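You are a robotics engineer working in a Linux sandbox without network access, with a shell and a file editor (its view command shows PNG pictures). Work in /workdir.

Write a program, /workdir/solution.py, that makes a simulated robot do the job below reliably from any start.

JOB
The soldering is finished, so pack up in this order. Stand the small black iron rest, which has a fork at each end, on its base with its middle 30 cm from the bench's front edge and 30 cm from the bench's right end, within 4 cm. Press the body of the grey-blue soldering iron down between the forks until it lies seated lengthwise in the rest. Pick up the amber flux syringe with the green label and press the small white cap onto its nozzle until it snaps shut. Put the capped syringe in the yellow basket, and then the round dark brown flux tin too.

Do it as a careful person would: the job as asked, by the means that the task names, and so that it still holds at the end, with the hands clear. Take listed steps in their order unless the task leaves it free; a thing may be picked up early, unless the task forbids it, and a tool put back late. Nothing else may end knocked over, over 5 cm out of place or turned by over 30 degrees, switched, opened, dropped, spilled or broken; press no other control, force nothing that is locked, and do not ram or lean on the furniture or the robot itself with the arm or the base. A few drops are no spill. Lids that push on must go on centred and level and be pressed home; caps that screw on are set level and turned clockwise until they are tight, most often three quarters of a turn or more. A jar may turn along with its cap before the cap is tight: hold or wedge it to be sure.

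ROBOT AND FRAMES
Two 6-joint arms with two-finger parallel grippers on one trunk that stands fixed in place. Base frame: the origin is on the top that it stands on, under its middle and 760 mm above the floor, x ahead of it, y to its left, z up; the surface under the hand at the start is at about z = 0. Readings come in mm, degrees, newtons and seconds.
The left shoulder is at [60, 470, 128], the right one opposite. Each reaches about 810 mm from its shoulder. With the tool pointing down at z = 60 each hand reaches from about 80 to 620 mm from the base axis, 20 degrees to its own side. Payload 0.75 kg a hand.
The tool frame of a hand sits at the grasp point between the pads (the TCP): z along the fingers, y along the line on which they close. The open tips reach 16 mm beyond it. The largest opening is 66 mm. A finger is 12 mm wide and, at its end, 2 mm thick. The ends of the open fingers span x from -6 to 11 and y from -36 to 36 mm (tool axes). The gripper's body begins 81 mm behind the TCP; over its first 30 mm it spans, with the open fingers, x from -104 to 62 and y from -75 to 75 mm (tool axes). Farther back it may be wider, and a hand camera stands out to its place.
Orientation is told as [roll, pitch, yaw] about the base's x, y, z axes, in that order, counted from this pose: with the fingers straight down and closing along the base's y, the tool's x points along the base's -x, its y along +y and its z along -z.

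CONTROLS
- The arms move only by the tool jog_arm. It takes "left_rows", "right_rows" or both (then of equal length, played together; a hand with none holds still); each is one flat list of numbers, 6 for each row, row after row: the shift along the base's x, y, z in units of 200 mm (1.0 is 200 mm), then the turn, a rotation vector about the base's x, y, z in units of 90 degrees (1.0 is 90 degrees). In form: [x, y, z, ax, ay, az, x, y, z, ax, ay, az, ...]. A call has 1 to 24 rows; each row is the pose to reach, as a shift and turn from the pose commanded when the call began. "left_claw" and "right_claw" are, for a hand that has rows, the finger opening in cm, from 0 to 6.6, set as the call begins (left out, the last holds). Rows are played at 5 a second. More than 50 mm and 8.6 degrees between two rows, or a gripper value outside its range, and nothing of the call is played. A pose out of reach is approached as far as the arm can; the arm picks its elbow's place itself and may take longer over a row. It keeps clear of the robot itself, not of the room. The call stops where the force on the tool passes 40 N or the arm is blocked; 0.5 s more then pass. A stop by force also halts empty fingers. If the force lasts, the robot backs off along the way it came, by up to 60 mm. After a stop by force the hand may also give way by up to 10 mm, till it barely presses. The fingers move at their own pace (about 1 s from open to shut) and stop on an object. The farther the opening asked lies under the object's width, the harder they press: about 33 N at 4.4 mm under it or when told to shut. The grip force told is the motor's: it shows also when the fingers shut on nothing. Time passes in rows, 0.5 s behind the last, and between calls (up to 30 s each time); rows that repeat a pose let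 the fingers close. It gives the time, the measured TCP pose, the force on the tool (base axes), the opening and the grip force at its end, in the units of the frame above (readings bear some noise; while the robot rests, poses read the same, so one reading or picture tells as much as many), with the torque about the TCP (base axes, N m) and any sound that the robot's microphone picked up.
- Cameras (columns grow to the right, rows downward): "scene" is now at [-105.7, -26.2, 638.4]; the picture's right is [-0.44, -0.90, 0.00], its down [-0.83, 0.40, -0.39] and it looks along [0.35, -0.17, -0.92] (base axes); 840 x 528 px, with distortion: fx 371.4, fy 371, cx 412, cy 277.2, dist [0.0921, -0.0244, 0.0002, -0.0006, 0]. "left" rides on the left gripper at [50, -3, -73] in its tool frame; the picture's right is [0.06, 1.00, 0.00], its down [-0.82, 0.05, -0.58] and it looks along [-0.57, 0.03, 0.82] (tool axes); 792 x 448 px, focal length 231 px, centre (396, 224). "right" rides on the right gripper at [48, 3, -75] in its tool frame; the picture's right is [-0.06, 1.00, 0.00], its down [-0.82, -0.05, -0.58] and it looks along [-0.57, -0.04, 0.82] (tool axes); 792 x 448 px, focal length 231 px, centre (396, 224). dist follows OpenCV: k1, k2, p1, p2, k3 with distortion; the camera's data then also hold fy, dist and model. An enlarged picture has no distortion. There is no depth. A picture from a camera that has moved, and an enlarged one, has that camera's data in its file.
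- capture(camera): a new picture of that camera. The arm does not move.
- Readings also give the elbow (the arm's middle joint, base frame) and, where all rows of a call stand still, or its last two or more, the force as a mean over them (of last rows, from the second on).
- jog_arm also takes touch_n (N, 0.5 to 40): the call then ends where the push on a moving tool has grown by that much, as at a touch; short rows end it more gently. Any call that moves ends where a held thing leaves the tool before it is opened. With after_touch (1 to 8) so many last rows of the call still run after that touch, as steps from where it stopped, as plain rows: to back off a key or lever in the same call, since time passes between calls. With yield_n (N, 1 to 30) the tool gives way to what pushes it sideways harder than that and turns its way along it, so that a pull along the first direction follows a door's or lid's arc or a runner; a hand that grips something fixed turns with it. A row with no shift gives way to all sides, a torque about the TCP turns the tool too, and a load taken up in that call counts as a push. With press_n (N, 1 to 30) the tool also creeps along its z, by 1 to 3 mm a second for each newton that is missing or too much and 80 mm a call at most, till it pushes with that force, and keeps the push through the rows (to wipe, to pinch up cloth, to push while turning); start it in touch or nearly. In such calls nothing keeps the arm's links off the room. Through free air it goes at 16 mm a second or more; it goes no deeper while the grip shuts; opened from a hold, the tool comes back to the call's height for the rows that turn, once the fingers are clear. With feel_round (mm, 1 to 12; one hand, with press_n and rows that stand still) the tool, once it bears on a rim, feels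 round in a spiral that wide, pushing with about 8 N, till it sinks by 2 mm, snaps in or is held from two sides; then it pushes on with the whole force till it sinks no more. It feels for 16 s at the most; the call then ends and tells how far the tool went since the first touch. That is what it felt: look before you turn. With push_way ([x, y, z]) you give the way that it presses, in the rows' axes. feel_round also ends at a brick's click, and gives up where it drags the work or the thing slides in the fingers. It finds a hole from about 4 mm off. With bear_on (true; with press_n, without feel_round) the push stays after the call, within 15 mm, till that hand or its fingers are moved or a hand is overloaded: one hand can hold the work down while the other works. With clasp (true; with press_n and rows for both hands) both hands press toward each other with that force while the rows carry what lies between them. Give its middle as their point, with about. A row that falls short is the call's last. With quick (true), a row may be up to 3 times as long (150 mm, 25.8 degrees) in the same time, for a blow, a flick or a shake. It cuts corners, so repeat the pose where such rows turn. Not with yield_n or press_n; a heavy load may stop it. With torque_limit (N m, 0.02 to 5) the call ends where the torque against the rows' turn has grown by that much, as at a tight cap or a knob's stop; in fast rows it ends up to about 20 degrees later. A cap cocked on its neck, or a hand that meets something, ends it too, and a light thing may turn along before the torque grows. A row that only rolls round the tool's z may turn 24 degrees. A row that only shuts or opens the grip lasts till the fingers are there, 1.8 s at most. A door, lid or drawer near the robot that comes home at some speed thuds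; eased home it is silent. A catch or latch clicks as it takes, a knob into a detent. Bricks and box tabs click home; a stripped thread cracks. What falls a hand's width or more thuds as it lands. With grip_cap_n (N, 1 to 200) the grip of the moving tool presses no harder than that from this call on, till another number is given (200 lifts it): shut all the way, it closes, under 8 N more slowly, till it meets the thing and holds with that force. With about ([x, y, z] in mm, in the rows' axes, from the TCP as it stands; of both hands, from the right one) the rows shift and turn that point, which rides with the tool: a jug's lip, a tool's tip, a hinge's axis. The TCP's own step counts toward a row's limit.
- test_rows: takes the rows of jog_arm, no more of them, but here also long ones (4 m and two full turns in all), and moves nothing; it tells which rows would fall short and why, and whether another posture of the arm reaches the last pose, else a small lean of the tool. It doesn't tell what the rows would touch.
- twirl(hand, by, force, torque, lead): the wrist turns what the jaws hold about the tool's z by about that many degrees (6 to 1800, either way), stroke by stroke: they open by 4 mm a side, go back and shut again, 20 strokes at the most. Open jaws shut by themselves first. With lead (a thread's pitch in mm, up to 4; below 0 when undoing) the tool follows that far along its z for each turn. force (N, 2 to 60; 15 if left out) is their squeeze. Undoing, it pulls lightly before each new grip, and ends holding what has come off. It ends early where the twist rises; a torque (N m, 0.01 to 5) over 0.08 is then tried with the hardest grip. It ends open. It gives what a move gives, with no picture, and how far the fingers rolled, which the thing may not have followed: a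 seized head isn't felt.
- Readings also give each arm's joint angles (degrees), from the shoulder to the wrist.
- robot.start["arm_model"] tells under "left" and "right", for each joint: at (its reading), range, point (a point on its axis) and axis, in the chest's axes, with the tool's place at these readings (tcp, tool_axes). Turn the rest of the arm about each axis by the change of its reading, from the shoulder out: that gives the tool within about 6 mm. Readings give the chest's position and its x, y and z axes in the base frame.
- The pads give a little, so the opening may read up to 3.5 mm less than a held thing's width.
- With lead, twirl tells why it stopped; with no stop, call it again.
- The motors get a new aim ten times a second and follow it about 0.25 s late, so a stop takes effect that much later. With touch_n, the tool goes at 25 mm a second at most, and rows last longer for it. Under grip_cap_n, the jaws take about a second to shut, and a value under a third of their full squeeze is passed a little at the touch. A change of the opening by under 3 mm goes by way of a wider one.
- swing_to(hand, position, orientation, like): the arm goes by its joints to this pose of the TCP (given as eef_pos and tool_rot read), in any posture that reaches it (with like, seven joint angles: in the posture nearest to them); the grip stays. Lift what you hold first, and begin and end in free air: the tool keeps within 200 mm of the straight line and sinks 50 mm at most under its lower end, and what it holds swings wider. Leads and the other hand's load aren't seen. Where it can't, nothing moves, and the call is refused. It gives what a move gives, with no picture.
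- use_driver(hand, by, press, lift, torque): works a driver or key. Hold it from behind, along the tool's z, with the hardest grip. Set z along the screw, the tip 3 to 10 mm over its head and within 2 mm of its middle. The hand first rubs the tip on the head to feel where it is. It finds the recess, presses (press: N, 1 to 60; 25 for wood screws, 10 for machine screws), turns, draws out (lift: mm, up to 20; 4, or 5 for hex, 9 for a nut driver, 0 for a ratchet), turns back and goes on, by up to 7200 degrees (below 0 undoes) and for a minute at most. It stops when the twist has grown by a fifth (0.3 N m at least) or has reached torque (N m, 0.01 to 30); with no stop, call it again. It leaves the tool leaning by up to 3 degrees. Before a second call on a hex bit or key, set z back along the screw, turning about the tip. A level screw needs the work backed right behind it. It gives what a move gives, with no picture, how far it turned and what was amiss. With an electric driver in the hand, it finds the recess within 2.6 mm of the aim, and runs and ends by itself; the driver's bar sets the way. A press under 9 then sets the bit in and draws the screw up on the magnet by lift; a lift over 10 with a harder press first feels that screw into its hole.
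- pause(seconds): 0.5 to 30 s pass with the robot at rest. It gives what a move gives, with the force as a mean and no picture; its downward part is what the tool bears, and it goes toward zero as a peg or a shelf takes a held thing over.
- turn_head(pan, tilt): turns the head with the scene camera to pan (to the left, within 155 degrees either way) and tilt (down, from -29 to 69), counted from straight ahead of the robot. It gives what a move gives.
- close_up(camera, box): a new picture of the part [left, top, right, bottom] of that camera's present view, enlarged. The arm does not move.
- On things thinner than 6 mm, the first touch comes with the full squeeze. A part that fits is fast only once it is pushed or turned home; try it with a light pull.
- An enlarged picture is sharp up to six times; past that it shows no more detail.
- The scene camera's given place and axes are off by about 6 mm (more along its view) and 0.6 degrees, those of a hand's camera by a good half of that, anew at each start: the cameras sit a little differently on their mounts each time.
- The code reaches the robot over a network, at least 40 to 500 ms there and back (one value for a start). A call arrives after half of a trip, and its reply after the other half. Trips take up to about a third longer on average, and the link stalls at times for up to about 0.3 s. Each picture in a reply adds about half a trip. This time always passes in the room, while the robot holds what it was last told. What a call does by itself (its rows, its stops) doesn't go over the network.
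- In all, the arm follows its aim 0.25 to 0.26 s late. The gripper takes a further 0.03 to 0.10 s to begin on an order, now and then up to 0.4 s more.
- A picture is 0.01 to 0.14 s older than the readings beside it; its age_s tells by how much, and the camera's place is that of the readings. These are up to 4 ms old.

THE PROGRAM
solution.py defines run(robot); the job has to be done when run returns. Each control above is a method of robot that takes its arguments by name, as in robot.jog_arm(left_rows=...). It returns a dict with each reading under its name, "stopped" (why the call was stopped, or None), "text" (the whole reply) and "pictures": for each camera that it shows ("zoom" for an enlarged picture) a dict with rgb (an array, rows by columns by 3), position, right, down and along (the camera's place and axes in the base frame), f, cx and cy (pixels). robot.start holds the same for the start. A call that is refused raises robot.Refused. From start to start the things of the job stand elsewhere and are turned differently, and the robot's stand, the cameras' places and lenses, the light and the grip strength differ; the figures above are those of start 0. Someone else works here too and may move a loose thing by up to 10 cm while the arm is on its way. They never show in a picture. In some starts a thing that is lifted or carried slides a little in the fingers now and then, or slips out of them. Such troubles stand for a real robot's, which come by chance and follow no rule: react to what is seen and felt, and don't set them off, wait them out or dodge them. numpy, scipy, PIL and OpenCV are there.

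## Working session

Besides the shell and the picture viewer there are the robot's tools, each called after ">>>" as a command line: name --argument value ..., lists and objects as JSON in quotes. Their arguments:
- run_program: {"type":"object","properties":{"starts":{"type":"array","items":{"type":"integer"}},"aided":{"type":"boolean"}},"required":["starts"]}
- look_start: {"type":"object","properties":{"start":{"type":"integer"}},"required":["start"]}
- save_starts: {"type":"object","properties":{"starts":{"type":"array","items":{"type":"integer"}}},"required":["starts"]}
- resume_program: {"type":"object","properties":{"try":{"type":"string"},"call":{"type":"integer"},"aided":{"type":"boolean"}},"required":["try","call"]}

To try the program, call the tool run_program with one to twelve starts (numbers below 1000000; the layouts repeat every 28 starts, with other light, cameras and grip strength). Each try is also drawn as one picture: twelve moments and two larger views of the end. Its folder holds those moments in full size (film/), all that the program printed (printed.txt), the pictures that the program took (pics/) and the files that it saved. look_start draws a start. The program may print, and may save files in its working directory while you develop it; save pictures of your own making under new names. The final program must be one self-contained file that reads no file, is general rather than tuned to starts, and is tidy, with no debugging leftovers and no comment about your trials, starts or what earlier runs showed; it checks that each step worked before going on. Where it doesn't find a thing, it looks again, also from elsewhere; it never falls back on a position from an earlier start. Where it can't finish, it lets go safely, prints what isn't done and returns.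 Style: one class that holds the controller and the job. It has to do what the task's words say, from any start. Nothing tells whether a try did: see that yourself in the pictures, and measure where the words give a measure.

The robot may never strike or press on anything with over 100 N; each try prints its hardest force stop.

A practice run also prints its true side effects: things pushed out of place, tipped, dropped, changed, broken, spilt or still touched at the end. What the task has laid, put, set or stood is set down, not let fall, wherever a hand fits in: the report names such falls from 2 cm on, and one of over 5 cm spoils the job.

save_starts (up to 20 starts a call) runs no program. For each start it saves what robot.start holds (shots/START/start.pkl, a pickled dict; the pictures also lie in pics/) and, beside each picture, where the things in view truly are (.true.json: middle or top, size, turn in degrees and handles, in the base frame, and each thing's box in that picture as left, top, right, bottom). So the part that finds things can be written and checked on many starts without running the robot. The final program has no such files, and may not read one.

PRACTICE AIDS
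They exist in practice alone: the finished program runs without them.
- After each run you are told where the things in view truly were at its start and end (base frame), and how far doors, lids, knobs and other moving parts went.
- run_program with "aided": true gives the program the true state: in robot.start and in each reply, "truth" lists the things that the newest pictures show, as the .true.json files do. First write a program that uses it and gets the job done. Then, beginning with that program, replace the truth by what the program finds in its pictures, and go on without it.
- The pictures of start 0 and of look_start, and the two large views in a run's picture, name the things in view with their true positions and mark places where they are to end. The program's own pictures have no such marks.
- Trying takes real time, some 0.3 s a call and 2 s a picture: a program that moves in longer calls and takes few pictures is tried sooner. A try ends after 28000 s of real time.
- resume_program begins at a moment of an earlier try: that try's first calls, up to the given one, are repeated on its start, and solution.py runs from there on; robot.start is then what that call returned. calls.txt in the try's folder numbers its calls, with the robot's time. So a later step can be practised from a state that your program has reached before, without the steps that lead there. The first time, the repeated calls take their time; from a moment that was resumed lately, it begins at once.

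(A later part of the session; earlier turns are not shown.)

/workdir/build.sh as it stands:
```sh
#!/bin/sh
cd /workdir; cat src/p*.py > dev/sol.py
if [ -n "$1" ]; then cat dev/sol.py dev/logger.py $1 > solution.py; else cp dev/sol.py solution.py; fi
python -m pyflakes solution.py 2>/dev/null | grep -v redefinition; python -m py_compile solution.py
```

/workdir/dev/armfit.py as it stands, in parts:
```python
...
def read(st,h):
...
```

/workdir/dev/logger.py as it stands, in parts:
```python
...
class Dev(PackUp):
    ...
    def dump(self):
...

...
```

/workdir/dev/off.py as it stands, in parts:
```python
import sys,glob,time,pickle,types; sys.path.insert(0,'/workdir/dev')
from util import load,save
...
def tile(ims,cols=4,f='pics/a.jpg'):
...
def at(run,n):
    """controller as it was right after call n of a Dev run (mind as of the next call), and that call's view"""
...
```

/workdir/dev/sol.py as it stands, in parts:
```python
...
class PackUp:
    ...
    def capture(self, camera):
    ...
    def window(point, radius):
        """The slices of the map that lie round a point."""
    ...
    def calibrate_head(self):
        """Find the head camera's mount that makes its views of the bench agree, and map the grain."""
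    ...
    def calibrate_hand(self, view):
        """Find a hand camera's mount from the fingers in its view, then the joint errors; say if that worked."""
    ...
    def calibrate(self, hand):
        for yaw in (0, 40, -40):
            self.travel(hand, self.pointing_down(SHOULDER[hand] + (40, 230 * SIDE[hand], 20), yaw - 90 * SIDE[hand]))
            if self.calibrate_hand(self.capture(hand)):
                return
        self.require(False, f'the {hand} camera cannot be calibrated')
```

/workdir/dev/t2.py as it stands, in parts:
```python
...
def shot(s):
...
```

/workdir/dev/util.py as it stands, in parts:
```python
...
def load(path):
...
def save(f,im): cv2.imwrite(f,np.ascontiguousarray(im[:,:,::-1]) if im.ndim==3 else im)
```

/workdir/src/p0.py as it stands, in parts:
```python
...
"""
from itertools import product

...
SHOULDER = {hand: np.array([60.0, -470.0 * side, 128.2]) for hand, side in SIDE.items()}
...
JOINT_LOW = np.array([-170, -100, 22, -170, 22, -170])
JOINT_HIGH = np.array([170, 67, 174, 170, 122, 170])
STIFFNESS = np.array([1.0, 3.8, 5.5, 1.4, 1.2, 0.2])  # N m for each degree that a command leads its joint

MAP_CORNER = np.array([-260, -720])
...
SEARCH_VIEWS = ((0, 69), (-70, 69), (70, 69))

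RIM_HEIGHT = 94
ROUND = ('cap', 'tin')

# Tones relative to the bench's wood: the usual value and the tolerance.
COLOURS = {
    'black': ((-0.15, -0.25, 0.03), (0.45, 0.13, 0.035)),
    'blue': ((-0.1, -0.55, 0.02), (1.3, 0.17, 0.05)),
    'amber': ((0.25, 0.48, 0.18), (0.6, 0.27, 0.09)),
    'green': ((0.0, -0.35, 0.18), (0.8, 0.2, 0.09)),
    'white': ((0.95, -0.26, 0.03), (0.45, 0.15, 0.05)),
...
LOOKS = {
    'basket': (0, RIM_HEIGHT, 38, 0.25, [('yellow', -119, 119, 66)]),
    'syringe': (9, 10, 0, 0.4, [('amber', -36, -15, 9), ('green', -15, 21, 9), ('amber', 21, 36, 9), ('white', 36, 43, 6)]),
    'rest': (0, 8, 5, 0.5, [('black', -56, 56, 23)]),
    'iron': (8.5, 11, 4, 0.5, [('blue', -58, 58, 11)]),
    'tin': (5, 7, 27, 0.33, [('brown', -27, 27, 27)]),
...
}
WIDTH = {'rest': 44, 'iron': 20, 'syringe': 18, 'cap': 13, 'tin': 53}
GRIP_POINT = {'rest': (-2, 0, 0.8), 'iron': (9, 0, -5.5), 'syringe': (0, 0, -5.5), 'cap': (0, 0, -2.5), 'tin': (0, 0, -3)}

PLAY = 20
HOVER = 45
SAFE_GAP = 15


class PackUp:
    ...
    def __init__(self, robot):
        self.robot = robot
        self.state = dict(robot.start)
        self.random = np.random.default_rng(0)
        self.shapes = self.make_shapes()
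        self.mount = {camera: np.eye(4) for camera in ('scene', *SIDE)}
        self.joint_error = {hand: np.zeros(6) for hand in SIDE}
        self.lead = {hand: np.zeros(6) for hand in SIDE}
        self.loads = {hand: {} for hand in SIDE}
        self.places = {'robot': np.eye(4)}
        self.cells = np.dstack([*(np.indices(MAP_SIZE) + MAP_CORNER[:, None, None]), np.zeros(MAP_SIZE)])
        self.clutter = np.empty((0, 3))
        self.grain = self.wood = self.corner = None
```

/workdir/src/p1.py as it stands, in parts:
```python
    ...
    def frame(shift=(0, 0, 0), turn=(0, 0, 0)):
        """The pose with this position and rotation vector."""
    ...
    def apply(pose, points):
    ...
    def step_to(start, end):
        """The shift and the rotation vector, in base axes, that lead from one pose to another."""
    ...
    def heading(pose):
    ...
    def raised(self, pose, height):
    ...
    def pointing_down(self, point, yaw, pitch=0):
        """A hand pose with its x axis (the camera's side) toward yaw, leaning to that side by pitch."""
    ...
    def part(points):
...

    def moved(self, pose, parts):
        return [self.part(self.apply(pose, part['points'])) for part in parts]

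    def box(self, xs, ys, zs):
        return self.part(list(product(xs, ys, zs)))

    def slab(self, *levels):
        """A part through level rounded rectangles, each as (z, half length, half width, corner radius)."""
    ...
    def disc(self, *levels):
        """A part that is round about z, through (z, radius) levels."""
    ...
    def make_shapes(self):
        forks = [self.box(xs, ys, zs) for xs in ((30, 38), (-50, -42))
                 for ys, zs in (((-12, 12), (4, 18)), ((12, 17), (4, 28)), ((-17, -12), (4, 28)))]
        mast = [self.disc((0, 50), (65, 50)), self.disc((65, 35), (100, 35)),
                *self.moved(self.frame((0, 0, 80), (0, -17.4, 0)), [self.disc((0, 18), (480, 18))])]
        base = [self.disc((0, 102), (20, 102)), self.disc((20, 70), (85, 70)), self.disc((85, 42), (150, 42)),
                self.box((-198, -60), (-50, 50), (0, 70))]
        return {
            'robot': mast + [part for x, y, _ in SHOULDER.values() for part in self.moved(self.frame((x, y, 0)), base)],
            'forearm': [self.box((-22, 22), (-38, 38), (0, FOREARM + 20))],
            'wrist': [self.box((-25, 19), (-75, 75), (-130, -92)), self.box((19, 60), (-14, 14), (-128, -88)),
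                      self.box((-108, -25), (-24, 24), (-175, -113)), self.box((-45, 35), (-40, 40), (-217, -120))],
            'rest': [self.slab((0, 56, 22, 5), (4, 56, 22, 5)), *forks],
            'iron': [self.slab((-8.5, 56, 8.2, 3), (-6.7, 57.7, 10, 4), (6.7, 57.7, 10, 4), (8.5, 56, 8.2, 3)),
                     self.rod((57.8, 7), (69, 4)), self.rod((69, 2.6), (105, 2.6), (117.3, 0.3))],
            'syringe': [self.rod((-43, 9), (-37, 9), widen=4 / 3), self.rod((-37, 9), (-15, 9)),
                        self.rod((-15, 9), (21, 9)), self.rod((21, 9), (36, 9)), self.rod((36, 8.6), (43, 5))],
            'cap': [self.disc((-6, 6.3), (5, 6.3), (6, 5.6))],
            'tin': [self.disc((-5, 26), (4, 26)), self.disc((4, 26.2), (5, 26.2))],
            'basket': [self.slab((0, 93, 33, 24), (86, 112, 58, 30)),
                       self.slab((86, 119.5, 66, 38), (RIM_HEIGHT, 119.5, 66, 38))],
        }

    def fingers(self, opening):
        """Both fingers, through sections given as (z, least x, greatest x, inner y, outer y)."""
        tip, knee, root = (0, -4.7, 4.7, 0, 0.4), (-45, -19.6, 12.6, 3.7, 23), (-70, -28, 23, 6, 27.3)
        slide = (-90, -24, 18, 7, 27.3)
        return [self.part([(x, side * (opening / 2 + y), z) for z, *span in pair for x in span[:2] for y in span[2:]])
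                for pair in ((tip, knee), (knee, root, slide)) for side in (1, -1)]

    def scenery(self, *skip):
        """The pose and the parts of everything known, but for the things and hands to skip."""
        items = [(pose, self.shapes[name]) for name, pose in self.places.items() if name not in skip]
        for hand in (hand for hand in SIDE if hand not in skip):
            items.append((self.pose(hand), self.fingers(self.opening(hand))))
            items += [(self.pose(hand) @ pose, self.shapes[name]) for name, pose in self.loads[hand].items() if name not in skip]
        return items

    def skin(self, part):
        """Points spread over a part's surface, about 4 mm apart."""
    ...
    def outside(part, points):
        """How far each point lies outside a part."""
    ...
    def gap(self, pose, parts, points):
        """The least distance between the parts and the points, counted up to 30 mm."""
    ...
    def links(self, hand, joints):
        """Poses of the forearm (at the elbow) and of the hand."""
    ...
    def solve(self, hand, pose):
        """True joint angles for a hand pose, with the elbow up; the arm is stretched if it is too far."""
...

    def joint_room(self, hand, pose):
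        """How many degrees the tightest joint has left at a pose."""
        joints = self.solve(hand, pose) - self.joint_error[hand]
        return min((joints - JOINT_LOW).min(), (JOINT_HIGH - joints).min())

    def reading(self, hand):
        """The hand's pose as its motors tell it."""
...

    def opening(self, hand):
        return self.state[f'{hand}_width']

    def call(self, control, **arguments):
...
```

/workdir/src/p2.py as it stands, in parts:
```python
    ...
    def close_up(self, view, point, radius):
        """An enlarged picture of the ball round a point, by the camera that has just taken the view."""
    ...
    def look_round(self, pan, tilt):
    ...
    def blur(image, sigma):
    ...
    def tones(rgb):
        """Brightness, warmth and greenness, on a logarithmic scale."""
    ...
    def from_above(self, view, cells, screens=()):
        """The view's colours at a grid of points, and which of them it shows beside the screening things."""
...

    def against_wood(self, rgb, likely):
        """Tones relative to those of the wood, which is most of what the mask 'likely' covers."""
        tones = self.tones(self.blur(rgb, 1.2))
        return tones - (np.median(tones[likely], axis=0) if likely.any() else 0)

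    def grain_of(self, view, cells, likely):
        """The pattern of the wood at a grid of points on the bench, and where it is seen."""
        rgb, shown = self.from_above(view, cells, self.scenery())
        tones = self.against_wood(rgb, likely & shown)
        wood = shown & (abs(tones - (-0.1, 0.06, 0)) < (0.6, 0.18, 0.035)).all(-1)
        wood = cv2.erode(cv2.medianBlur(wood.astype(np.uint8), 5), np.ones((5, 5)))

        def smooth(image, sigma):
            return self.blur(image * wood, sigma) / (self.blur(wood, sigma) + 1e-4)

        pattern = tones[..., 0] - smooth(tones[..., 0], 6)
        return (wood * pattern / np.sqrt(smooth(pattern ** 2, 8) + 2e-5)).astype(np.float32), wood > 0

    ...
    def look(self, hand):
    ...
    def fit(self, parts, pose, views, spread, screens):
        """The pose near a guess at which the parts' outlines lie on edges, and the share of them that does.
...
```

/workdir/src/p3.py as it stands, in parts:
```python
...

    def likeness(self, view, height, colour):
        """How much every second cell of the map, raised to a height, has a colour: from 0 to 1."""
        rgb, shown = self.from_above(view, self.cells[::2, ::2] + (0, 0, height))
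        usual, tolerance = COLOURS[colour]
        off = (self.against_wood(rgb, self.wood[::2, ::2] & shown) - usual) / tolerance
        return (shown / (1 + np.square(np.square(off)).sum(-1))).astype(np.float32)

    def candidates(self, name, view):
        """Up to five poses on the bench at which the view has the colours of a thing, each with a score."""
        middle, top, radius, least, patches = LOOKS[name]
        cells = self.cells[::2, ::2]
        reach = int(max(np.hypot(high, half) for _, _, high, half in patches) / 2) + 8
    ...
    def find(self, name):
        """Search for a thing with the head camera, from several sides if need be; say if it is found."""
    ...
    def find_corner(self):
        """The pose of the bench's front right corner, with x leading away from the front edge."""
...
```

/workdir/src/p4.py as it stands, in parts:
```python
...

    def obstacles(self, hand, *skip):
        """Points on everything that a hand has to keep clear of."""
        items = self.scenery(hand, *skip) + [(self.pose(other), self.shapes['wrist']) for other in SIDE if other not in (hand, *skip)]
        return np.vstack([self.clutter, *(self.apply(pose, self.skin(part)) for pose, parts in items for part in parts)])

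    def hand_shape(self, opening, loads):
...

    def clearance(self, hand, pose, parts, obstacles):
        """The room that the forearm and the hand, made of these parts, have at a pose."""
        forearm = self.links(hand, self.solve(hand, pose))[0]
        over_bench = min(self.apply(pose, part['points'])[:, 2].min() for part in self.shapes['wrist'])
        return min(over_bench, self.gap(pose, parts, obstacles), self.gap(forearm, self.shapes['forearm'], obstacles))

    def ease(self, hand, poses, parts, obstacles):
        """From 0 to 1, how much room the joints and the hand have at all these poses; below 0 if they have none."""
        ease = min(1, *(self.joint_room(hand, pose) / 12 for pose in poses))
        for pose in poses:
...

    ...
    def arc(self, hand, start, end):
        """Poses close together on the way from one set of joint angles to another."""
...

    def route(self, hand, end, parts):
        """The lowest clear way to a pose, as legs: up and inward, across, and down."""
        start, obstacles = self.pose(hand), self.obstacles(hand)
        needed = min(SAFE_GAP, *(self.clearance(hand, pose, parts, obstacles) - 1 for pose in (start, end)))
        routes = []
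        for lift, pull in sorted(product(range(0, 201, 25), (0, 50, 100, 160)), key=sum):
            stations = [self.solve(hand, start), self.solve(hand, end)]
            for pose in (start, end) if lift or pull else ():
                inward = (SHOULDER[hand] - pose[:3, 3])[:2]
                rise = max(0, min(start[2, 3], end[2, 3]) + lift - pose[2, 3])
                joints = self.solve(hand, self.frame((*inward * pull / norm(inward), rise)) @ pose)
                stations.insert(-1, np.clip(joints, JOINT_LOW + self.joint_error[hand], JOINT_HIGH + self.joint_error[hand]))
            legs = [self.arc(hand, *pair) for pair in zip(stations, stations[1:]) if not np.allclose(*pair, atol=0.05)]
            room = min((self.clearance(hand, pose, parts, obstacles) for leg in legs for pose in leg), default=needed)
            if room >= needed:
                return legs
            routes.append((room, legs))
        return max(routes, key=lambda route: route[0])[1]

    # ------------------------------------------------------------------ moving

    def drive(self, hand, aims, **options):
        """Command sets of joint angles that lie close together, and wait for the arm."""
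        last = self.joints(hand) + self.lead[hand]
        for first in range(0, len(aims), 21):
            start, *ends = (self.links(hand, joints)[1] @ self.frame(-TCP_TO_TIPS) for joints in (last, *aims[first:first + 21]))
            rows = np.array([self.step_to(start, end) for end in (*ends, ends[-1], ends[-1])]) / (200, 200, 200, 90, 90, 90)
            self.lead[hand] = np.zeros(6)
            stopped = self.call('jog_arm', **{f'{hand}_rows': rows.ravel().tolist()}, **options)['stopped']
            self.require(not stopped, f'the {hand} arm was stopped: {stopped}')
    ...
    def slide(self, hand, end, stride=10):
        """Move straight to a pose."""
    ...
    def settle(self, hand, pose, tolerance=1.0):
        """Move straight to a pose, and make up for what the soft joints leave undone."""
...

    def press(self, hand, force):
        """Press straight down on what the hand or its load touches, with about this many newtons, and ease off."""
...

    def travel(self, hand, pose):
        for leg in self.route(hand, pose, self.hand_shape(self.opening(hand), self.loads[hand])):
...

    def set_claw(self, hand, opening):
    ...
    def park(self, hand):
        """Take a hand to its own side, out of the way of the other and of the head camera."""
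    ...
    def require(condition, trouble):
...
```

```bash
cd /workdir && mkdir -p old && cp -r src old/src_a && python - <<'E'
def sub(f, *pairs):
    s = open(f).read()
    for a, b in pairs:
        assert s.count(a) == 1, (f, a, s.count(a))
        s = s.replace(a, b)
    open(f, 'w').write(s)
open('dev/ed.py','w').write('''def sub(f, *pairs):
    s = open(f).read()
    for a, b in pairs:
        assert s.count(a) == 1, (f, a, s.count(a))
        s = s.replace(a, b)
    open(f, 'w').write(s)
def method(f, name, text):
    """replace a whole method (with its decorator) by text"""
    import re
    s = open(f).read()
    m = re.search(r'(    @staticmethod\\n)?    def ' + name + r'\\(.*?\\n(?=\\n    (def |@|# -)|\\Z|\\n\\Z|\\n\\ndef )', s, re.S)
    assert m, name
    text = text.strip('\\n')
    s = s[:m.start()] + (text + '\\n' + s[m.end():] if text else s[m.end() + 1:])
    open(f, 'w').write(s)
''')
import sys; sys.path.insert(0,'dev')
from ed import *
sub('src/p0.py',
 ("STIFFNESS =", "JOINT_MARGIN = np.array([12, 12, 36, 12, 12, 12])\nSTIFFNESS ="),
 ("RIM_HEIGHT = 94\n", "RIM_HEIGHT = 94\nPILE_HEIGHT = RIM_HEIGHT + 20  # what lies across the basket's rim is taken to reach this high\n"),
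 ("COLOURS = {\n", "COLOURS = {\n    'wood': ((-0.1, 0.06, 0.0), (0.6, 0.18, 0.035)),\n"),
 ("'cap': 13, 'tin': 53}\n", "'cap': 13, 'tin': 53}\nTIN_THICKNESS = 10\n"),
 ("PLAY = 20\n", "REST_GOAL = (300, 300, 0)  # from the bench's front right corner\nIRON_SEAT = (-19, 0, 26.5)  # in the rest's frame\nCAP_SEAT = (49, 0, 0)  # in the syringe's frame\n\nPLAY = 20\n"),
 ("SAFE_GAP = 15\n", "SAFE_GAP = 15\nMISHAPS = 8\n"),
 ("        self.clutter = np.empty((0, 3))\n        self.grain = self.wood = self.corner = None\n",
  "        self.grain = self.wood = self.bare = self.corner = self.basket_points = None\n        self.capped = False\n        self.stowed = set()\n\n"))
sub('src/p1.py',
 ("'cap': [self.disc((-6, 6.3), (5, 6.3), (6, 5.6))]", "'cap': [self.disc((-6, 6.1), (5, 6.1), (6, 5.4))]"),
 ("            'basket': [self.slab((0, 93", "            'hollow': [self.slab((4, 91, 31, 24), (86, 110, 56, 30), (PILE_HEIGHT, 111, 57, 30))],\n            'basket': [self.slab((0, 93"))
method('src/p1.py', 'joint_room', '''
    def joint_room(self, hand, pose):
        """How much of its usual margin the tightest joint has left at a pose."""
        joints = self.solve(hand, pose) - self.joint_error[hand]
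        return min(((joints - JOINT_LOW) / JOINT_MARGIN).min(), (JOINT_HIGH - joints).min() / JOINT_MARGIN.min())
''')
sub('src/p1.py', ("    def opening(self, hand):", "    def held(self, hand, name):\n        return self.pose(hand) @ self.loads[hand][name]\n\n    def opening(self, hand):"),
  ("[(self.pose(hand) @ pose, self.shapes[name]) for name, pose in self.loads[hand].items() if name not in skip]", "[(self.held(hand, name), self.shapes[name]) for name in self.loads[hand] if name not in skip]"))
sub('src/p2.py', ("        wood = shown & (abs(tones - (-0.1, 0.06, 0)) < (0.6, 0.18, 0.035)).all(-1)\n", "        usual, tolerance = COLOURS['wood']\n        wood = shown & (abs(tones - usual) < tolerance).all(-1)\n"))
s=open('src/p2.py').read().rstrip('\n')+'\n'; open('src/p2.py','w').write(s)
s=open('src/p3.py').read().strip('\n')
s='\n'+s+'''

    def map_basket(self):
        """Points, in the basket's frame, on its shell and on whatever lies across its rim."""
        basket, level = self.places['basket'], RIM_HEIGHT + 6
        detail = self.close_up(self.look_round(*SEARCH_VIEWS[0]), self.apply(basket, (0, 0, level)), 150)
        cells = self.apply(inv(basket), self.cells[::2, ::2])
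        beyond = self.outside(self.shapes['basket'][-1], cells + (0, 0, RIM_HEIGHT))
        clear = sum(self.likeness(detail, level, colour) for colour in ('yellow', 'wood', 'white'))
        labels = cv2.connectedComponents(((clear < 0.4) & (beyond < 45)).astype(np.uint8))[1]
        areas = np.bincount(labels[beyond < 1], minlength=labels.max() + 1)
        pile = cv2.morphologyEx(((labels > 0) & (areas[labels] > 60)).astype(np.uint8), cv2.MORPH_CLOSE, np.ones((7, 7))) > 0
        shell = np.vstack([self.skin(part) for part in self.shapes['basket']])
        return np.vstack([shell[self.outside(self.shapes['hollow'][0], shell) > 0],
                          *(cells[pile] + (0, 0, height) for height in (RIM_HEIGHT, PILE_HEIGHT))])

    def map_bare(self):
        """The cells of the bench that hold nothing, or just the things of the job."""
        view = self.look_round(*SEARCH_VIEWS[0])
        things = [(pose, self.shapes[name]) for name, pose in self.places.items() if name in WIDTH]
        covered = self.from_above(view, self.cells)[1] & ~self.from_above(view, self.cells, things)[1]
        bare = cv2.morphologyEx((self.wood | covered).astype(np.uint8), cv2.MORPH_CLOSE, np.ones((15, 15)))
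        return bare * (self.apply(inv(self.corner), self.cells)[..., :2] > 20).all(-1)

    def spots(self, radius, near):
        """Points with that much bare bench round them, those near a pose first."""
        spots = self.cells[::25, ::25][cv2.distanceTransform(self.bare, cv2.DIST_L2, 3)[::25, ::25] > radius]
        return spots[norm(spots - near[:3, 3], axis=1).argsort()]
'''
open('src/p3.py','w').write(s)
method('src/p3.py','likeness','''
    def likeness(self, view, height, colour):
        """How much every second cell of the map, raised to a height, has a colour: from 0 to 1."""
        cells, hands = self.cells[::2, ::2], self.scenery(*self.places)
        rgb, shown = self.from_above(view, cells, hands)
        wood = self.usual_tones(rgb, self.wood[::2, ::2] & shown)
        rgb, shown = self.from_above(view, cells + (0, 0, height), hands)
        usual, tolerance = COLOURS[colour]
        off = (self.tones(self.blur(rgb, 1.2)) - wood - usual) / tolerance
        return (shown / (1 + np.square(np.square(off)).sum(-1))).astype(np.float32)
''')
method('src/p2.py','against_wood','''
    def usual_tones(self, rgb, mask):
        return np.median(self.tones(self.blur(rgb, 1.2))[mask], axis=0) if mask.any() else 0
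''')
sub('src/p2.py', ("tones = self.against_wood(rgb, likely & shown)", "tones = self.tones(self.blur(rgb, 1.2)) - self.usual_tones(rgb, likely & shown)"),
   ('"""The pattern of the wood at a grid of points on the bench, and where it is seen."""', '"""The wood\'s pattern at a grid of points on the bench, and where it is seen; \'likely\' marks mostly wood."""'))

method('src/p4.py','obstacles','''
    def obstacles(self, *skip):
        """Points on everything, but for the things and hands to skip."""
        items = self.scenery('basket', *skip)
        for hand in (hand for hand in SIDE if hand not in skip):
            items += zip(self.links(hand, self.solve(hand, self.pose(hand))), (self.shapes['forearm'], self.shapes['wrist']))
        return np.vstack([self.apply(self.places['basket'], self.basket_points),
                          *(self.apply(pose, self.skin(part)) for pose, parts in items for part in parts)])
''')
method('src/p4.py','clearance','''
    def lowest(self, pose, parts):
        return min(self.apply(pose, part['points'])[:, 2].min() for part in parts)

    def clearance(self, hand, pose, parts, obstacles):
        """The room that the forearm and the hand, made of these parts, have at a pose."""
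        forearm = self.links(hand, self.solve(hand, pose))[0]
        return min(self.lowest(pose, self.shapes['wrist']), self.gap(pose, parts, obstacles),
                   self.gap(forearm, self.shapes['forearm'], obstacles))
''')
method('src/p4.py','ease','''
    def easiest(self, options, least=0.1):
        """The choice that leaves joints and hands the most room, early ones preferred; None if none has the least share.

        Each option is a choice and its stations; a station is what clearance() takes.
        """
        best = None
        for choice, stations in options:
            ease = 1
            for hand, pose, *_ in stations:
                if ease > least:
                    ease = min(ease, self.joint_room(hand, pose))
            for station in stations:
                if ease > least:
                    ease = min(ease, self.clearance(*station) / SAFE_GAP)
            if ease > least:
                best, least = choice, ease + 0.1
            if least >= 1:
                break
        return best
''')
method('src/p4.py','route','''
    def route(self, hand, end, parts):
        """The lowest clear way to a pose, as legs: up and inward, across, and down."""
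        start, obstacles = self.pose(hand), self.obstacles(hand)

        def room(pose):
            return min(self.clearance(hand, pose, parts, obstacles), self.lowest(pose, parts))

        def spare(pose):
            return room(pose) - min(1.5 * SAFE_GAP, *(gap - 1 + 0.2 * norm(pose[:3, 3] - point) for point, gap in ends))

        ends, best = [(pose[:3, 3], room(pose)) for pose in (start, end)], (-SAFE_GAP, None)
        for lift, pull in sorted(product(range(0, 226, 25), (0, 50, 100, 160)), key=sum):
            stations = [self.solve(hand, start), self.solve(hand, end)]
            for pose in (start, end) if lift or pull else ():
                inward = (SHOULDER[hand] - pose[:3, 3])[:2]
                rise = max(0, min(start[2, 3], end[2, 3]) + lift - pose[2, 3])
                joints = self.solve(hand, self.frame((*inward * pull / norm(inward), rise)) @ pose)
                stations.insert(-1, np.clip(joints, JOINT_LOW + self.joint_error[hand], JOINT_HIGH + self.joint_error[hand]))
            legs = [self.arc(hand, *pair) for pair in zip(stations, stations[1:]) if not np.allclose(*pair, atol=0.05)]
            least = 0
            for pose in (pose for leg in legs for pose in leg if least > best[0]):
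                least = min(least, spare(pose))
            best = max(best, (least, legs), key=lambda route: route[0])
            if least == 0:
                break
        self.require(best[1] is not None, f'the {hand} hand has no clear way')
        return best[1]
''')
sub('src/p4.py', ("    def press(self, hand, force):", '''    def lower(self, hand, pose):
        """Go down to a pose in short steps, until something bears the hand's load."""
        for height in np.arange(0, self.pose(hand)[2, 3] - pose[2, 3] - 2, 6)[::-1]:
            self.slide(hand, self.raised(pose, height), 4)
            if self.pose(hand)[2, 3] - pose[2, 3] > height + 3:
                return

    def press(self, hand, force):'''))
E
cat > src/p5.py <<'E'

    # ------------------------------------------------------------------ picking up and setting down

    def grips(self, name):
        """Hand poses in a thing's own frame that take it off the bench, the upright ones first."""
        yaws = range(0, 360, 15 if name in ROUND else 180)
        return [self.pointing_down(GRIP_POINT[name], yaw, pitch) for pitch in (0, 15, -15) for yaw in yaws]

    def plan(self, hand, name, grips, ways, least=0.1):
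        """The best pair of a grip and a way, which lists the poses at which the hand has to take or leave a thing."""
        obstacles = self.obstacles(*(('rest', 'iron') if name == 'iron' or name == 'rest' and self.seated() else (name,)), *SIDE)

        def options():
            for grip in grips:
                parts = self.hand_shape(min(WIDTH[name] + PLAY, 66), {name: inv(grip)})
                for way in ways:
                    yield (grip, way[-1]), [(hand, self.raised(pose @ grip, height), parts, obstacles)
                                            for pose in way for height in (0, HOVER)]

        return self.easiest(options(), least)

    def remeasure(self, name, view):
        """Measure a thing from close by, and make sure that it is still there."""
        spread = (3, 3, 4 if name == 'rest' else 1, 0.3, 0.3, 0 if name in ROUND else 2)
        pose, quality = self.fit(self.shapes[name], self.places[name], [view], spread, self.scenery(name))
        self.require(quality > 0.4, f'the {name} is not where it was')
        self.places[name] = pose

    def measure_load(self, name, view):
        """Measure how a thing lies in the hand that took the view."""
        hand = view['camera']
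        spread = (2, 2, 1, 0, 0, 0) if name == 'cap' else (3, 2, 2, 2, 4, 2)
        pose, quality = self.fit(self.shapes[name], self.held(hand, name), [view], spread, self.scenery(name))
        self.require(quality > 0.3, f'the {name} is not in the {hand} hand as it was')
        self.loads[hand][name] = inv(self.pose(hand)) @ pose

    def grasp(self, hand, width):
        """Shut the fingers, and open them again unless they meet something of about this width."""
        opening = self.opening(hand)
        self.set_claw(hand, 0)
        if not width - 6 < self.opening(hand) < width + 2:
            self.set_claw(hand, opening)
            self.require(False, f'the {hand} hand missed its grip')

    def pick(self, hand, name, grip):
        self.set_claw(hand, WIDTH[name] + PLAY)
        self.travel(hand, self.raised(self.places[name] @ grip, HOVER))
        self.remeasure(name, self.look(hand))
        self.settle(hand, self.raised(self.places[name] @ grip, 22), 2.5)
        self.remeasure(name, self.look(hand))
        self.settle(hand, self.places[name] @ grip)
        self.grasp(hand, WIDTH[name])
        self.loads[hand][name] = inv(self.pose(hand)) @ self.places.pop(name)
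        self.slide(hand, self.raised(self.pose(hand), 30))
        self.measure_load(name, self.look(hand))

    def aim(self, hand, name, goal, height=0):
        """The pose at which a hand holds its load that high over a goal."""
        return self.raised(goal, height) @ inv(self.loads[hand][name])

    def set_down(self, hand, name, goal):
        """Carry a load to a pose on the bench and let it touch there."""
        self.travel(hand, self.aim(hand, name, goal, 25))
        self.measure_load(name, self.look(hand))
        self.settle(hand, self.aim(hand, name, goal, 8), 2)
        self.slide(hand, self.aim(hand, name, goal, -1), 4)
        self.press(hand, 2)

    def let_go(self, hand, name):
        """Open the hand, lift it off its load and see that the load stays."""
        self.places[name] = self.held(hand, name)
        self.loads[hand].clear()
        self.set_claw(hand, WIDTH[name] + PLAY)
        self.slide(hand, self.raised(self.pose(hand), HOVER))
        self.remeasure(name, self.look(hand))

    def take(self, hand, name, grips):
        """Pick a thing up with one of the grips; if none is easy, first move the thing to where one is."""
        if name in self.loads[hand]:
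            return
        self.require(name in self.places, f'the {name} cannot be found')
        if not self.plan(hand, name, grips, [[self.places[name]]], 0.55):
            self.relay(hand, name, grips)
        plan = self.plan(hand, name, grips, [[self.places[name]]])
        self.require(plan, f'the {hand} hand cannot take the {name}')
        self.pick(hand, name, plan[0])

    def relay(self, hand, name, grips):
        """Let a free hand move a thing to a spot from which the given hand can easily take it."""
        place = self.places[name]
        poses = (self.frame(spot + (0, 0, LOOKS[name][0]), (0, 0, self.heading(place) + turn))
                 for spot in self.spots(45, place) for turn in sorted(range(-150, 181, 30), key=abs))
        goals = list(islice((pose for pose in poses if self.plan(hand, name, grips, [[pose]], 0.9)), 40))
        for helper, least in product([hand for hand in SIDE if not self.loads[hand]], (0.55, 0.1)):
            plan = self.plan(helper, name, self.grips(name), [[place, goal] for goal in goals], least)
            if plan:
                self.pick(helper, name, plan[0])
                self.set_down(helper, name, plan[1])
                self.let_go(helper, name)
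                if helper != hand:
                    self.park(helper)
                return
E
sed -i 's/^from itertools import product/from itertools import islice, product/' src/p0.py; ./build.sh
```

```text
(no output)
```

```bash
cd /workdir && python - <<'E'
import sys; sys.path.insert(0,'dev')
from ed import *
method('src/p1.py','moved','''
    def moved(self, pose, parts):
        return [{'points': self.apply(pose, part['points']), 'faces': part['faces'], 'planes': part['planes'] @ inv(pose)}
                for part in parts]
''')
method('src/p1.py','skin','''
    def skin(self, parts):
        """Points spread over the parts' surfaces, about 4 mm apart."""
        for part in (part for part in parts if 'skin' not in part):
            corners = part['points'][part['faces']]
            areas = norm(np.cross(corners[:, 1] - corners[:, 0], corners[:, 2] - corners[:, 0]), axis=1) / 2
            faces = self.random.choice(corners, int(areas.sum() / 16), p=areas / areas.sum())
            weights = self.random.dirichlet((1, 1, 1), len(faces))
            part['skin'] = np.vstack([part['points'], np.einsum('ij,ijk->ik', weights, faces)])
        return np.vstack([part['skin'] for part in parts])
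''')
sub('src/p1.py', ("    def fingers(self, opening):", "    @lru_cache(maxsize=32)\n    def fingers(self, opening):"))
sub('src/p0.py', ("from itertools", "from functools import lru_cache\nfrom itertools"))
sub('src/p3.py', ("np.vstack([self.skin(part) for part in self.shapes['basket']])", "self.skin(self.shapes['basket'])"))
sub('src/p4.py', ("*(self.apply(pose, self.skin(part)) for pose, parts in items for part in parts)", "*(self.apply(pose, self.skin(parts)) for pose, parts in items)"))
sub('src/p5.py', ("        poses = (self.frame(spot", "        turns = sorted(range(-150, 181, 30), key=abs)[:1 if name in ROUND else None]\n        poses = (self.frame(spot"), ("for turn in sorted(range(-150, 181, 30), key=abs))", "for turn in turns)"))
E
cat > src/p6.py <<'E'

    # ------------------------------------------------------------------ the rest and the iron

    def survey(self):
        """Calibrate the cameras and find the bench and the things on it."""
        self.calibrate_head()
        self.corner = self.find_corner()
        for name in LOOKS:
            self.find(name)
        self.require('basket' in self.places, 'the basket cannot be found')
        self.basket_points, self.bare = self.map_basket(), self.map_bare()
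        self.calibrate('left')
        self.park('left')
        self.calibrate('right')

    def calibrate(self, hand):
        for yaw in (0, 40, -40):
            self.travel(hand, self.pointing_down(SHOULDER[hand] + (40, 230 * SIDE[hand], 20), yaw - 90 * SIDE[hand]))
            if self.calibrate_hand(self.capture(hand)):
                return
        self.require(False, f'the {hand} camera cannot be calibrated')

    def rest_placed(self):
        return 'rest' in self.places and norm(self.places['rest'][:3, 3] - self.apply(self.corner, REST_GOAL)) < 30

    def seated(self):
        if 'rest' not in self.places or 'iron' not in self.places:
            return False
        iron = inv(self.places['rest']) @ self.places['iron']
        return (abs(self.step_to(self.frame(IRON_SEAT), iron)) < (15, 3.5, 4, 10, 4, 4)).all()

    def place_rest(self):
        """Stand the rest at its place, turned so that the iron in it will keep away from the other things."""
        if self.rest_placed():
            return
        self.take('right', 'rest', self.grips('rest'))
        others = self.obstacles('rest', 'iron', *SIDE)
        both = self.shapes['rest'] + self.moved(self.frame(IRON_SEAT), self.shapes['iron'])
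        goals = [self.frame(self.apply(self.corner, np.add(REST_GOAL, (*shift, 0))), (0, 0, self.heading(self.held('right', 'rest')) + turn))
                 for shift in sorted(product((0, -15, 15), repeat=2), key=norm) for turn in sorted(range(-165, 181, 15), key=abs)]
        goals.sort(key=lambda goal: -self.gap(goal, both, others))
        plan = self.plan('right', 'rest', [inv(self.loads['right']['rest'])], [[goal] for goal in goals])
        self.require(plan, 'there is no room for the rest at its place')
        self.set_down('right', 'rest', plan[1])
        self.let_go('right', 'rest')
        self.require(self.rest_placed(), 'the rest has missed its place')

    def seat_iron(self):
        if self.seated():
            return
        self.place_rest()
        self.take('right', 'iron', self.grips('iron'))

        def over_seat(height):
            return self.aim('right', 'iron', self.places['rest'] @ self.frame(IRON_SEAT), height)

        self.travel('right', over_seat(30))
        for height in (18, 13):
            view = self.look('right')
            self.measure_load('iron', view)
            self.remeasure('rest', view)
            self.settle('right', over_seat(height))
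        self.slide('right', over_seat(-1), 4)
        self.press('right', 14)
        self.require(self.pose('right')[2, 3] < over_seat(4)[2, 3], 'the iron has not gone down between the forks')
        self.let_go('right', 'iron')
        self.require(self.seated(), 'the iron is not seated')

    # ------------------------------------------------------------------ the cap

    def syringe_grips(self):
        """Grips that lean toward the nozzle, so that the hand can stand the syringe on its flange."""
        return [self.pointing_down((12, 0, -4.5), 0, pitch) for pitch in (30, 35)]

    def stand_syringe(self):
        """Stand the held syringe where the right hand can come from above; give that hand's yaw for it."""
        grip = inv(self.loads['left']['syringe'])
        holder, capper = self.hand_shape(WIDTH['syringe'], self.loads['left']), self.hand_shape(WIDTH['cap'] + PLAY, {})
        obstacles = self.obstacles(*SIDE)
        cap = self.places.get('cap', self.pose('right'))
        round_cap = np.vstack([obstacles, self.apply(self.frame((*cap[:2, 3], 0)), self.skin([self.disc((0, 20), (90, 60), (250, 60))]))])

        def options():
            for spot, yaw in product(self.spots(20, cap), range(0, 360, 15)):
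                goal = self.frame(spot + (0, 0, 43), (0, 0, yaw)) @ self.frame(turn=(0, -90, 0))
                above = self.pointing_down(self.apply(goal, CAP_SEAT), yaw)
                yield (goal, yaw), [('left', goal @ grip, holder, round_cap), ('right', above, capper, obstacles),
                                    ('left', self.raised(goal @ grip, HOVER), holder, obstacles)]

        plan = self.easiest(options())
        self.require(plan, 'there is no room to stand the syringe')
        self.set_down('left', 'syringe', plan[0])
        return plan[1]

    def nozzle_views(self, hands):
        """Enlarged views of the nozzle, each camera placed so that it agrees with the held syringe."""
        syringe, views = self.held('left', 'syringe'), []
        for hand in hands:
            view = self.close_up(self.look(hand), self.apply(syringe, CAP_SEAT), 32)
            seen, quality = self.fit(self.shapes['syringe'], syringe, [view], (2, 2, 2, 0, 0, 0), self.scenery('syringe'))
            self.require(quality > 0.4, f'the {hand} camera does not see the nozzle')
            views.append({**view, 'pose': syringe @ inv(seen) @ view['pose']})
        return views

    def cap_syringe(self):
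        self.require('cap' in self.places or self.loads['right'], 'the cap cannot be found')
        self.park('right')
        self.take('left', 'syringe', self.syringe_grips())
        yaw = self.stand_syringe()
        self.take('right', 'cap', self.grips('cap')[:24])

        def over_nozzle(height):
            seat = self.apply(self.held('left', 'syringe'), CAP_SEAT)
            return self.pointing_down(seat + (0, 0, height), yaw) @ self.frame(-self.loads['right']['cap'][:3, 3])

        self.travel('right', over_nozzle(30))
        self.look('right')
        for _ in range(4):
            self.settle('right', over_nozzle(9), 2)
            cap, quality = self.fit(self.shapes['cap'], self.held('right', 'cap'), self.nozzle_views(SIDE), (2, 2, 2, 0, 0, 0), self.scenery('cap'))
            self.require(quality > 0.4, 'the cap is not seen over the nozzle')
            self.loads['right']['cap'] = inv(self.pose('right')) @ cap
            self.settle('right', over_nozzle(4), 1.2)
            self.slide('right', over_nozzle(-0.5), 3)
            if self.feel_round('right', 14) == 'snap':
                self.capped = True
                break
        self.require(self.capped, 'the cap has not snapped on')
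        self.loads['right'].clear()
        self.shapes['syringe'] += self.moved(self.frame(CAP_SEAT, (0, 90, 0)), self.shapes['cap'])
        self.set_claw('right', WIDTH['cap'] + PLAY)
        self.slide('right', self.raised(self.pose('right'), HOVER))
        self.park('right')

    # ------------------------------------------------------------------ the basket

    def hand_over_tin(self):
        """Pass the tin from the right hand to the left, which pinches it like a coin and so fits into the basket."""
        middle = self.loads['right']['tin'][:3, 3]
        giver, taker = self.hand_shape(66, self.loads['right']), self.hand_shape(TIN_THICKNESS + 30, {})
        obstacles, back = self.obstacles(*SIDE), self.frame((0, 0, -HOVER))
        pinches = [self.frame(middle, (0, side, 0)) @ self.frame((0, 0, -6), (0, 0, roll)) for side, roll in product((90, -90), repeat=2)]

        def options():
            for height, spot in product((60, 120, 180, 240), self.spots(40, np.eye(4))[:80:2]):
                for yaw, pitch in product(range(0, 360, 30), (45, -45)):
                    pose = self.pointing_down(spot + (0, 0, height), yaw, pitch)
                    for pinch in pinches if self.joint_room('right', pose) > 0 else ():
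                        yield (pose, pinch), [('left', pose @ pinch, taker, obstacles), ('left', pose @ pinch @ back, taker, obstacles),
                                              ('right', pose, giver, obstacles), ('right', pose @ back, giver, obstacles)]

        plan = self.easiest(options())
        self.require(plan, 'there is no room to hand the tin over')
        pose, pinch = plan
        self.set_claw('left', TIN_THICKNESS + 30)
        self.travel('right', pose)
        self.measure_load('tin', self.look('right'))
        pinch = self.frame(self.loads['right']['tin'][:3, 3] - middle) @ pinch
        self.travel('left', self.pose('right') @ pinch @ back)
        self.look('left')
        self.settle('left', self.pose('right') @ pinch, 2)
        self.grasp('left', TIN_THICKNESS)
        self.loads['left']['tin'] = inv(self.pose('left')) @ self.held('right', 'tin')
        self.loads['right'].clear()
        self.set_claw('right', 66)
        self.slide('right', self.pose('right') @ back)
        self.park('right')

    def deepest(self, name, turns):
        """Of the left hand's poses with these turns, the one that brings its load lowest straight down into the basket."""
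        basket, cell, half = self.places['basket'], 3, 100
        corner = basket[:3, 3] - (cell * half, cell * half, 0)
        grid = np.dstack([*np.indices((2 * half, 2 * half)) * cell, np.full((2 * half, 2 * half), RIM_HEIGHT)]) + corner
        relief = np.where(self.outside(self.shapes['hollow'][0], self.apply(inv(basket), grid)) < 0, 6.0, RIM_HEIGHT)
        points = self.apply(basket, self.basket_points) - corner
        np.maximum.at(relief, tuple(np.round(points[:, :2] / cell).astype(int).T), points[:, 2])
        relief = cv2.dilate(relief, cv2.getStructuringElement(cv2.MORPH_ELLIPSE, (5, 5))) + 4
        free = np.argwhere(relief < RIM_HEIGHT)
        skin = self.skin(self.hand_shape(self.opening('left') + 10, self.loads['left']))
        best = (np.inf, None)
        for turn in turns:
            if self.joint_room('left', self.frame(grid[tuple(free.T)].mean(0)) @ turn) > 1:
                points = self.apply(turn, skin)
                points = points[points[:, 2] < PILE_HEIGHT]
                cells = free[:, None] + np.round(points[:, :2] / cell).astype(int)
                heights = (relief[cells[..., 0], cells[..., 1]] - points[:, 2]).max(1)
                choice = np.argmin(heights + 0.1 * cell * norm(free - free.mean(0), axis=1))
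                pose = self.frame(corner + (*free[choice] * cell, heights[choice])) @ turn
                load = pose @ self.loads['left'][name]
                best = min(best, (load[2, 3] + self.lowest(load, self.shapes[name]), pose), key=lambda found: found[0])
        self.require(best[0] < RIM_HEIGHT, f'there is no room for the {name} in the basket')
        return best[1]

    def stow(self, name):
        """Lower the left hand's load into the basket until it is borne, and let go."""
        turns = [self.pointing_down((0, 0, 0), yaw, pitch) @ self.frame(turn=(roll, 0, 0))
                 for yaw, pitch, roll in product(range(0, 360, 15), range(-10, 41, 10), (0, -18, 18))]
        if name == 'tin':
            turns = [turn for turn in turns if (turn @ self.loads['left'][name])[2, 2] > 0.2]
        pose = self.deepest(name, turns)
        lift = PILE_HEIGHT + SAFE_GAP
        self.travel('left', self.raised(pose, lift))
        view = self.look('left')
        self.measure_load(name, view)
        self.remeasure('basket', view)
        pose = self.deepest(name, [self.frame(-pose[:3, 3]) @ pose])
        self.settle('left', self.raised(pose, lift - SAFE_GAP), 2)
        self.settle('left', self.raised(pose, 40), 2)
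        self.lower('left', pose)
        self.capture('left')
        self.loads['left'].clear()
        self.stowed.add(name)
        self.set_claw('left', self.opening('left') + 10)
        self.slide('left', self.raised(pose, lift))
        self.capture('left')

    def stow_syringe(self):
        self.take('left', 'syringe', self.syringe_grips())
        self.stow('syringe')
        self.park('left')

    def stow_tin(self):
        if not self.loads['left']:
            self.take('right', 'tin', self.grips('tin')[:24])
            self.hand_over_tin()
        self.stow('tin')
        self.park('left')
E
python - <<'E'
import sys; sys.path.insert(0,'/workdir/dev')
from ed import *
sub('/workdir/src/p4.py', ("    def travel(self, hand, pose):", '''    def feel_round(self, hand, force):
        """Press the load down while feeling for its seat; give the sound that this made."""
        self.lead[hand] = np.zeros(6)
        return self.call('jog_arm', **{f'{hand}_rows': [0] * 36}, press_n=force, feel_round=4).get('heard')

    def travel(self, hand, pose):'''))
E
./build.sh
cat > dev/t10.py <<'E'
from off import *
ims=[]
J,full=at('013_start0',11); J,v=at('013_start0',12); J,_=at('013_start0',22)
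J.look_round=lambda *a: full; J.close_up=lambda *a: v
P=J.map_basket(); bare=J.map_bare()
pickle.dump((P,bare),open('/workdir/dev/pile.pkl','wb'))
rgb=J.from_above(v,J.cells+(0,0,100))[0].astype(np.uint8)
W=J.apply(J.places['basket'],P); W=W[W[:,2]>110]
ij=(W[:,:2]-MAP_CORNER).round().astype(int); rgb[ij[:,0],ij[:,1]]=(255,0,255)
w=J.window(J.places['basket'][:3,3],180)
a=cv2.resize(rgb[w][::-1,::-1],None,fx=2,fy=2,interpolation=cv2.INTER_NEAREST)
b=J.from_above(full,J.cells)[0].astype(np.uint8); b[bare==0]//=3
b=cv2.resize(b[::-1,::-1],(1052,720))
save('pics/a.jpg',np.hstack([a,b])); print(len(P))
E
python dev/t10.py
```

```text
13149
```

View /workdir/pics/a.jpg

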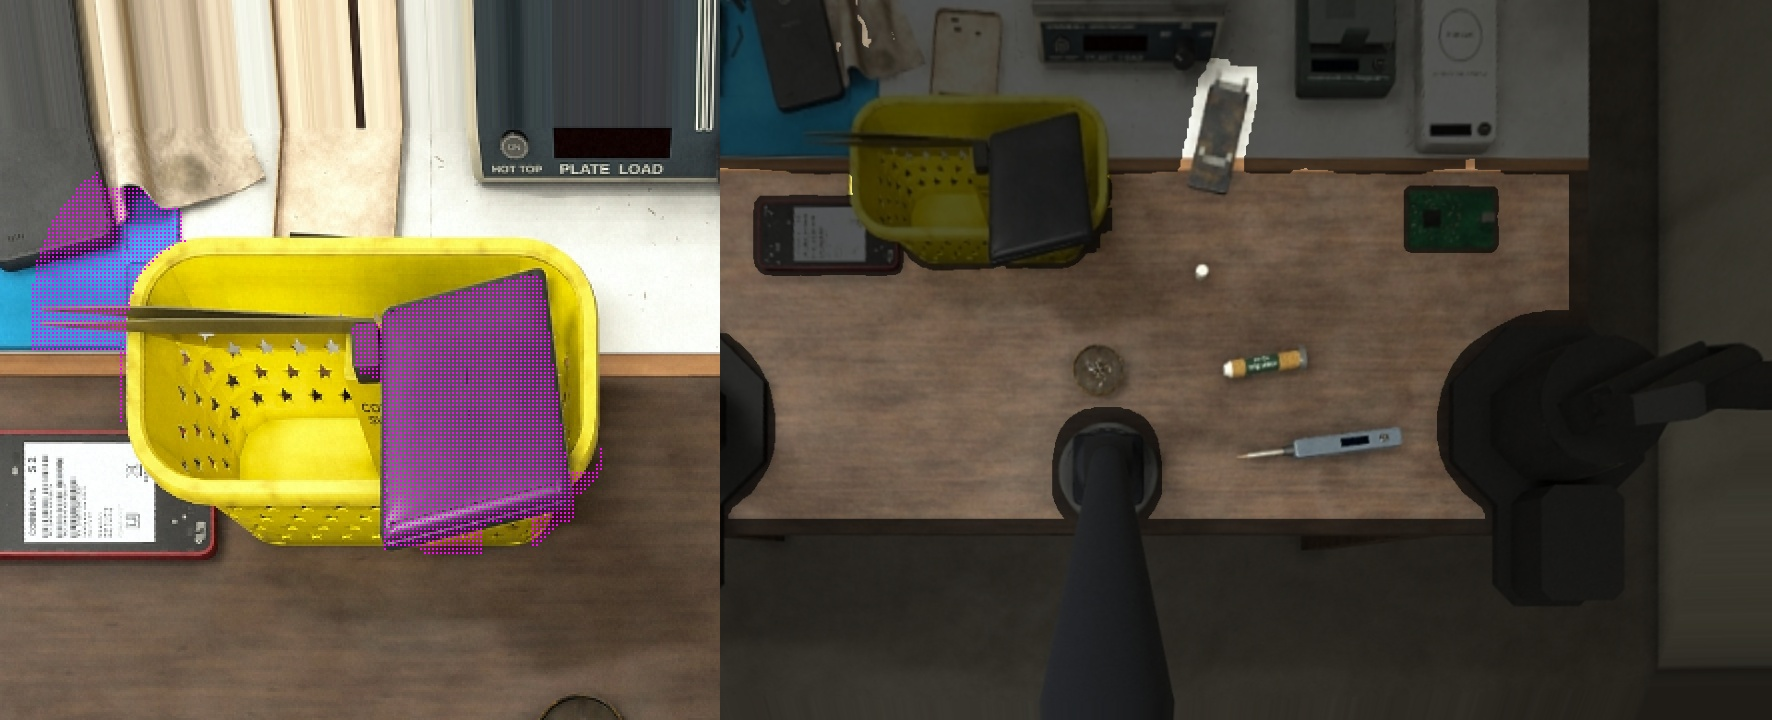

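```bash
cd /workdir && cat > dev/t10.py <<'E'
from t2 import *
def row(J,v,B,tag):
    g=np.dstack([*np.mgrid[-50:51:2,20:90:2],np.full((51,35),100)])+B
    t=J.tones(J.blur(J.from_above(v,g)[0],0.5))
    prof=np.median(t,1); k=prof[:,1].argmin()
    print(tag,'x',-50+2*k,'tweezers',prof[k],'basket',np.median(t,(0,1)),'warmth profile',prof[k-4:k+5,1].round(1), 'ratio %.2f'%(prof[k,1]/np.median(t[...,1])))
J,v=at('013_start0',12); row(J,v,J.places['basket'][:3,3],'zoom')
ims=[]
def pic(J,v,B):
    g=np.dstack([*np.mgrid[100:-100:-1,170:-140:-1],np.full((200,310),100)])+B
    rgb=J.from_above(v,g)[0]; t=J.tones(J.blur(rgb,1))
    m=np.median(t[60:150,70:160,1])
    ims.extend([rgb.astype(np.uint8),cv2.applyColorMap((t[...,1]/m*200).clip(0,255).astype(np.uint8),cv2.COLORMAP_TURBO)[...,::-1]])
pic(J,v,J.places['basket'][:3,3])
for s in range(0,40,3):
    J,v,T=shot(s); B=np.array(T['yellow basket']['centre'])*(1,1,0); row(J,v,B,s); pic(J,v,B)
tile(ims,6)
E
python dev/t10.py
```

```text
zoom x 20 tweezers [4.84 0.43 0.14] basket [4.45 2.71 1.23] warmth profile [2.2 1.4 1.  0.8 0.4 0.7 1.  2.5 3.1] ratio 0.16
0 x 18 tweezers [4.6  0.63 0.21] basket [4.61 2.02 0.9 ] warmth profile [1.7 1.5 1.2 0.9 0.6 0.9 1.2 1.2 1.6] ratio 0.31
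3 x 24 tweezers [4.5  0.61 0.22] basket [4.47 2.44 1.11] warmth profile [1.5 1.4 1.3 0.8 0.6 1.  1.3 1.3 1.9] ratio 0.25
6 x 16 tweezers [4.41 0.48 0.2 ] basket [4.39 2.41 1.13] warmth profile [1.5 1.3 0.8 0.6 0.5 1.1 1.1 1.6 2.6] ratio 0.20
9 x 26 tweezers [4.55 0.61 0.25] basket [4.54 2.5  1.16] warmth profile [1.5 1.4 1.  0.7 0.6 1.1 1.3 1.4 2. ] ratio 0.25
12 x 18 tweezers [4.44 0.75 0.23] basket [4.52 2.34 1.02] warmth profile [1.5 1.5 1.3 0.9 0.7 1.  1.3 1.4 1.9] ratio 0.32
15 x 20 tweezers [4.3  1.   0.35] basket [4.44 2.41 1.06] warmth profile [1.5 1.5 1.3 1.  1.  1.4 1.5 1.5 1.9] ratio 0.41
18 x 20 tweezers [4.37 0.54 0.2 ] basket [4.35 2.5  1.14] warmth profile [1.6 1.4 1.1 0.7 0.5 1.1 1.2 1.4 2. ] ratio 0.22
21 x 20 tweezers [4.69 0.6  0.2 ] basket [4.83 1.65 0.75] warmth profile [1.6 1.4 1.  0.7 0.6 1.  1.  1.2 1.6] ratio 0.37
24 x 20 tweezers [4.24 0.99 0.39] basket [4.45 2.4  1.1 ] warmth profile [1.4 1.3 1.3 1.1 1.  1.1 1.2 1.4 1.8] ratio 0.41
27 x 30 tweezers [4.59 0.57 0.19] basket [4.52 2.4  1.07] warmth profile [1.7 1.5 1.1 0.8 0.6 0.8 1.2 1.3 2.1] ratio 0.24
30 x 24 tweezers [4.49 0.82 0.23] basket [4.87 1.66 0.72] warmth profile [1.7 1.6 1.5 1.1 0.8 1.  1.4 1.2 1.3] ratio 0.50
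33 x 20 tweezers [4.31 0.71 0.26] basket [4.34 2.52 1.14] warmth profile [1.9 1.7 1.8 1.  0.7 1.  1.2 1.  1.4] ratio 0.28
36 x 18 tweezers [4.37 0.77 0.3 ] basket [4.48 2.41 1.11] warmth profile [1.5 1.4 1.3 1.  0.8 1.  1.4 1.4 1.8] ratio 0.32
39 x 14 tweezers [4.82 0.49 0.16] basket [4.68 2.24 1.04] warmth profile [1.9 1.5 1.3 0.7 0.5 0.8 0.9 1.3 2.1] ratio 0.22
```

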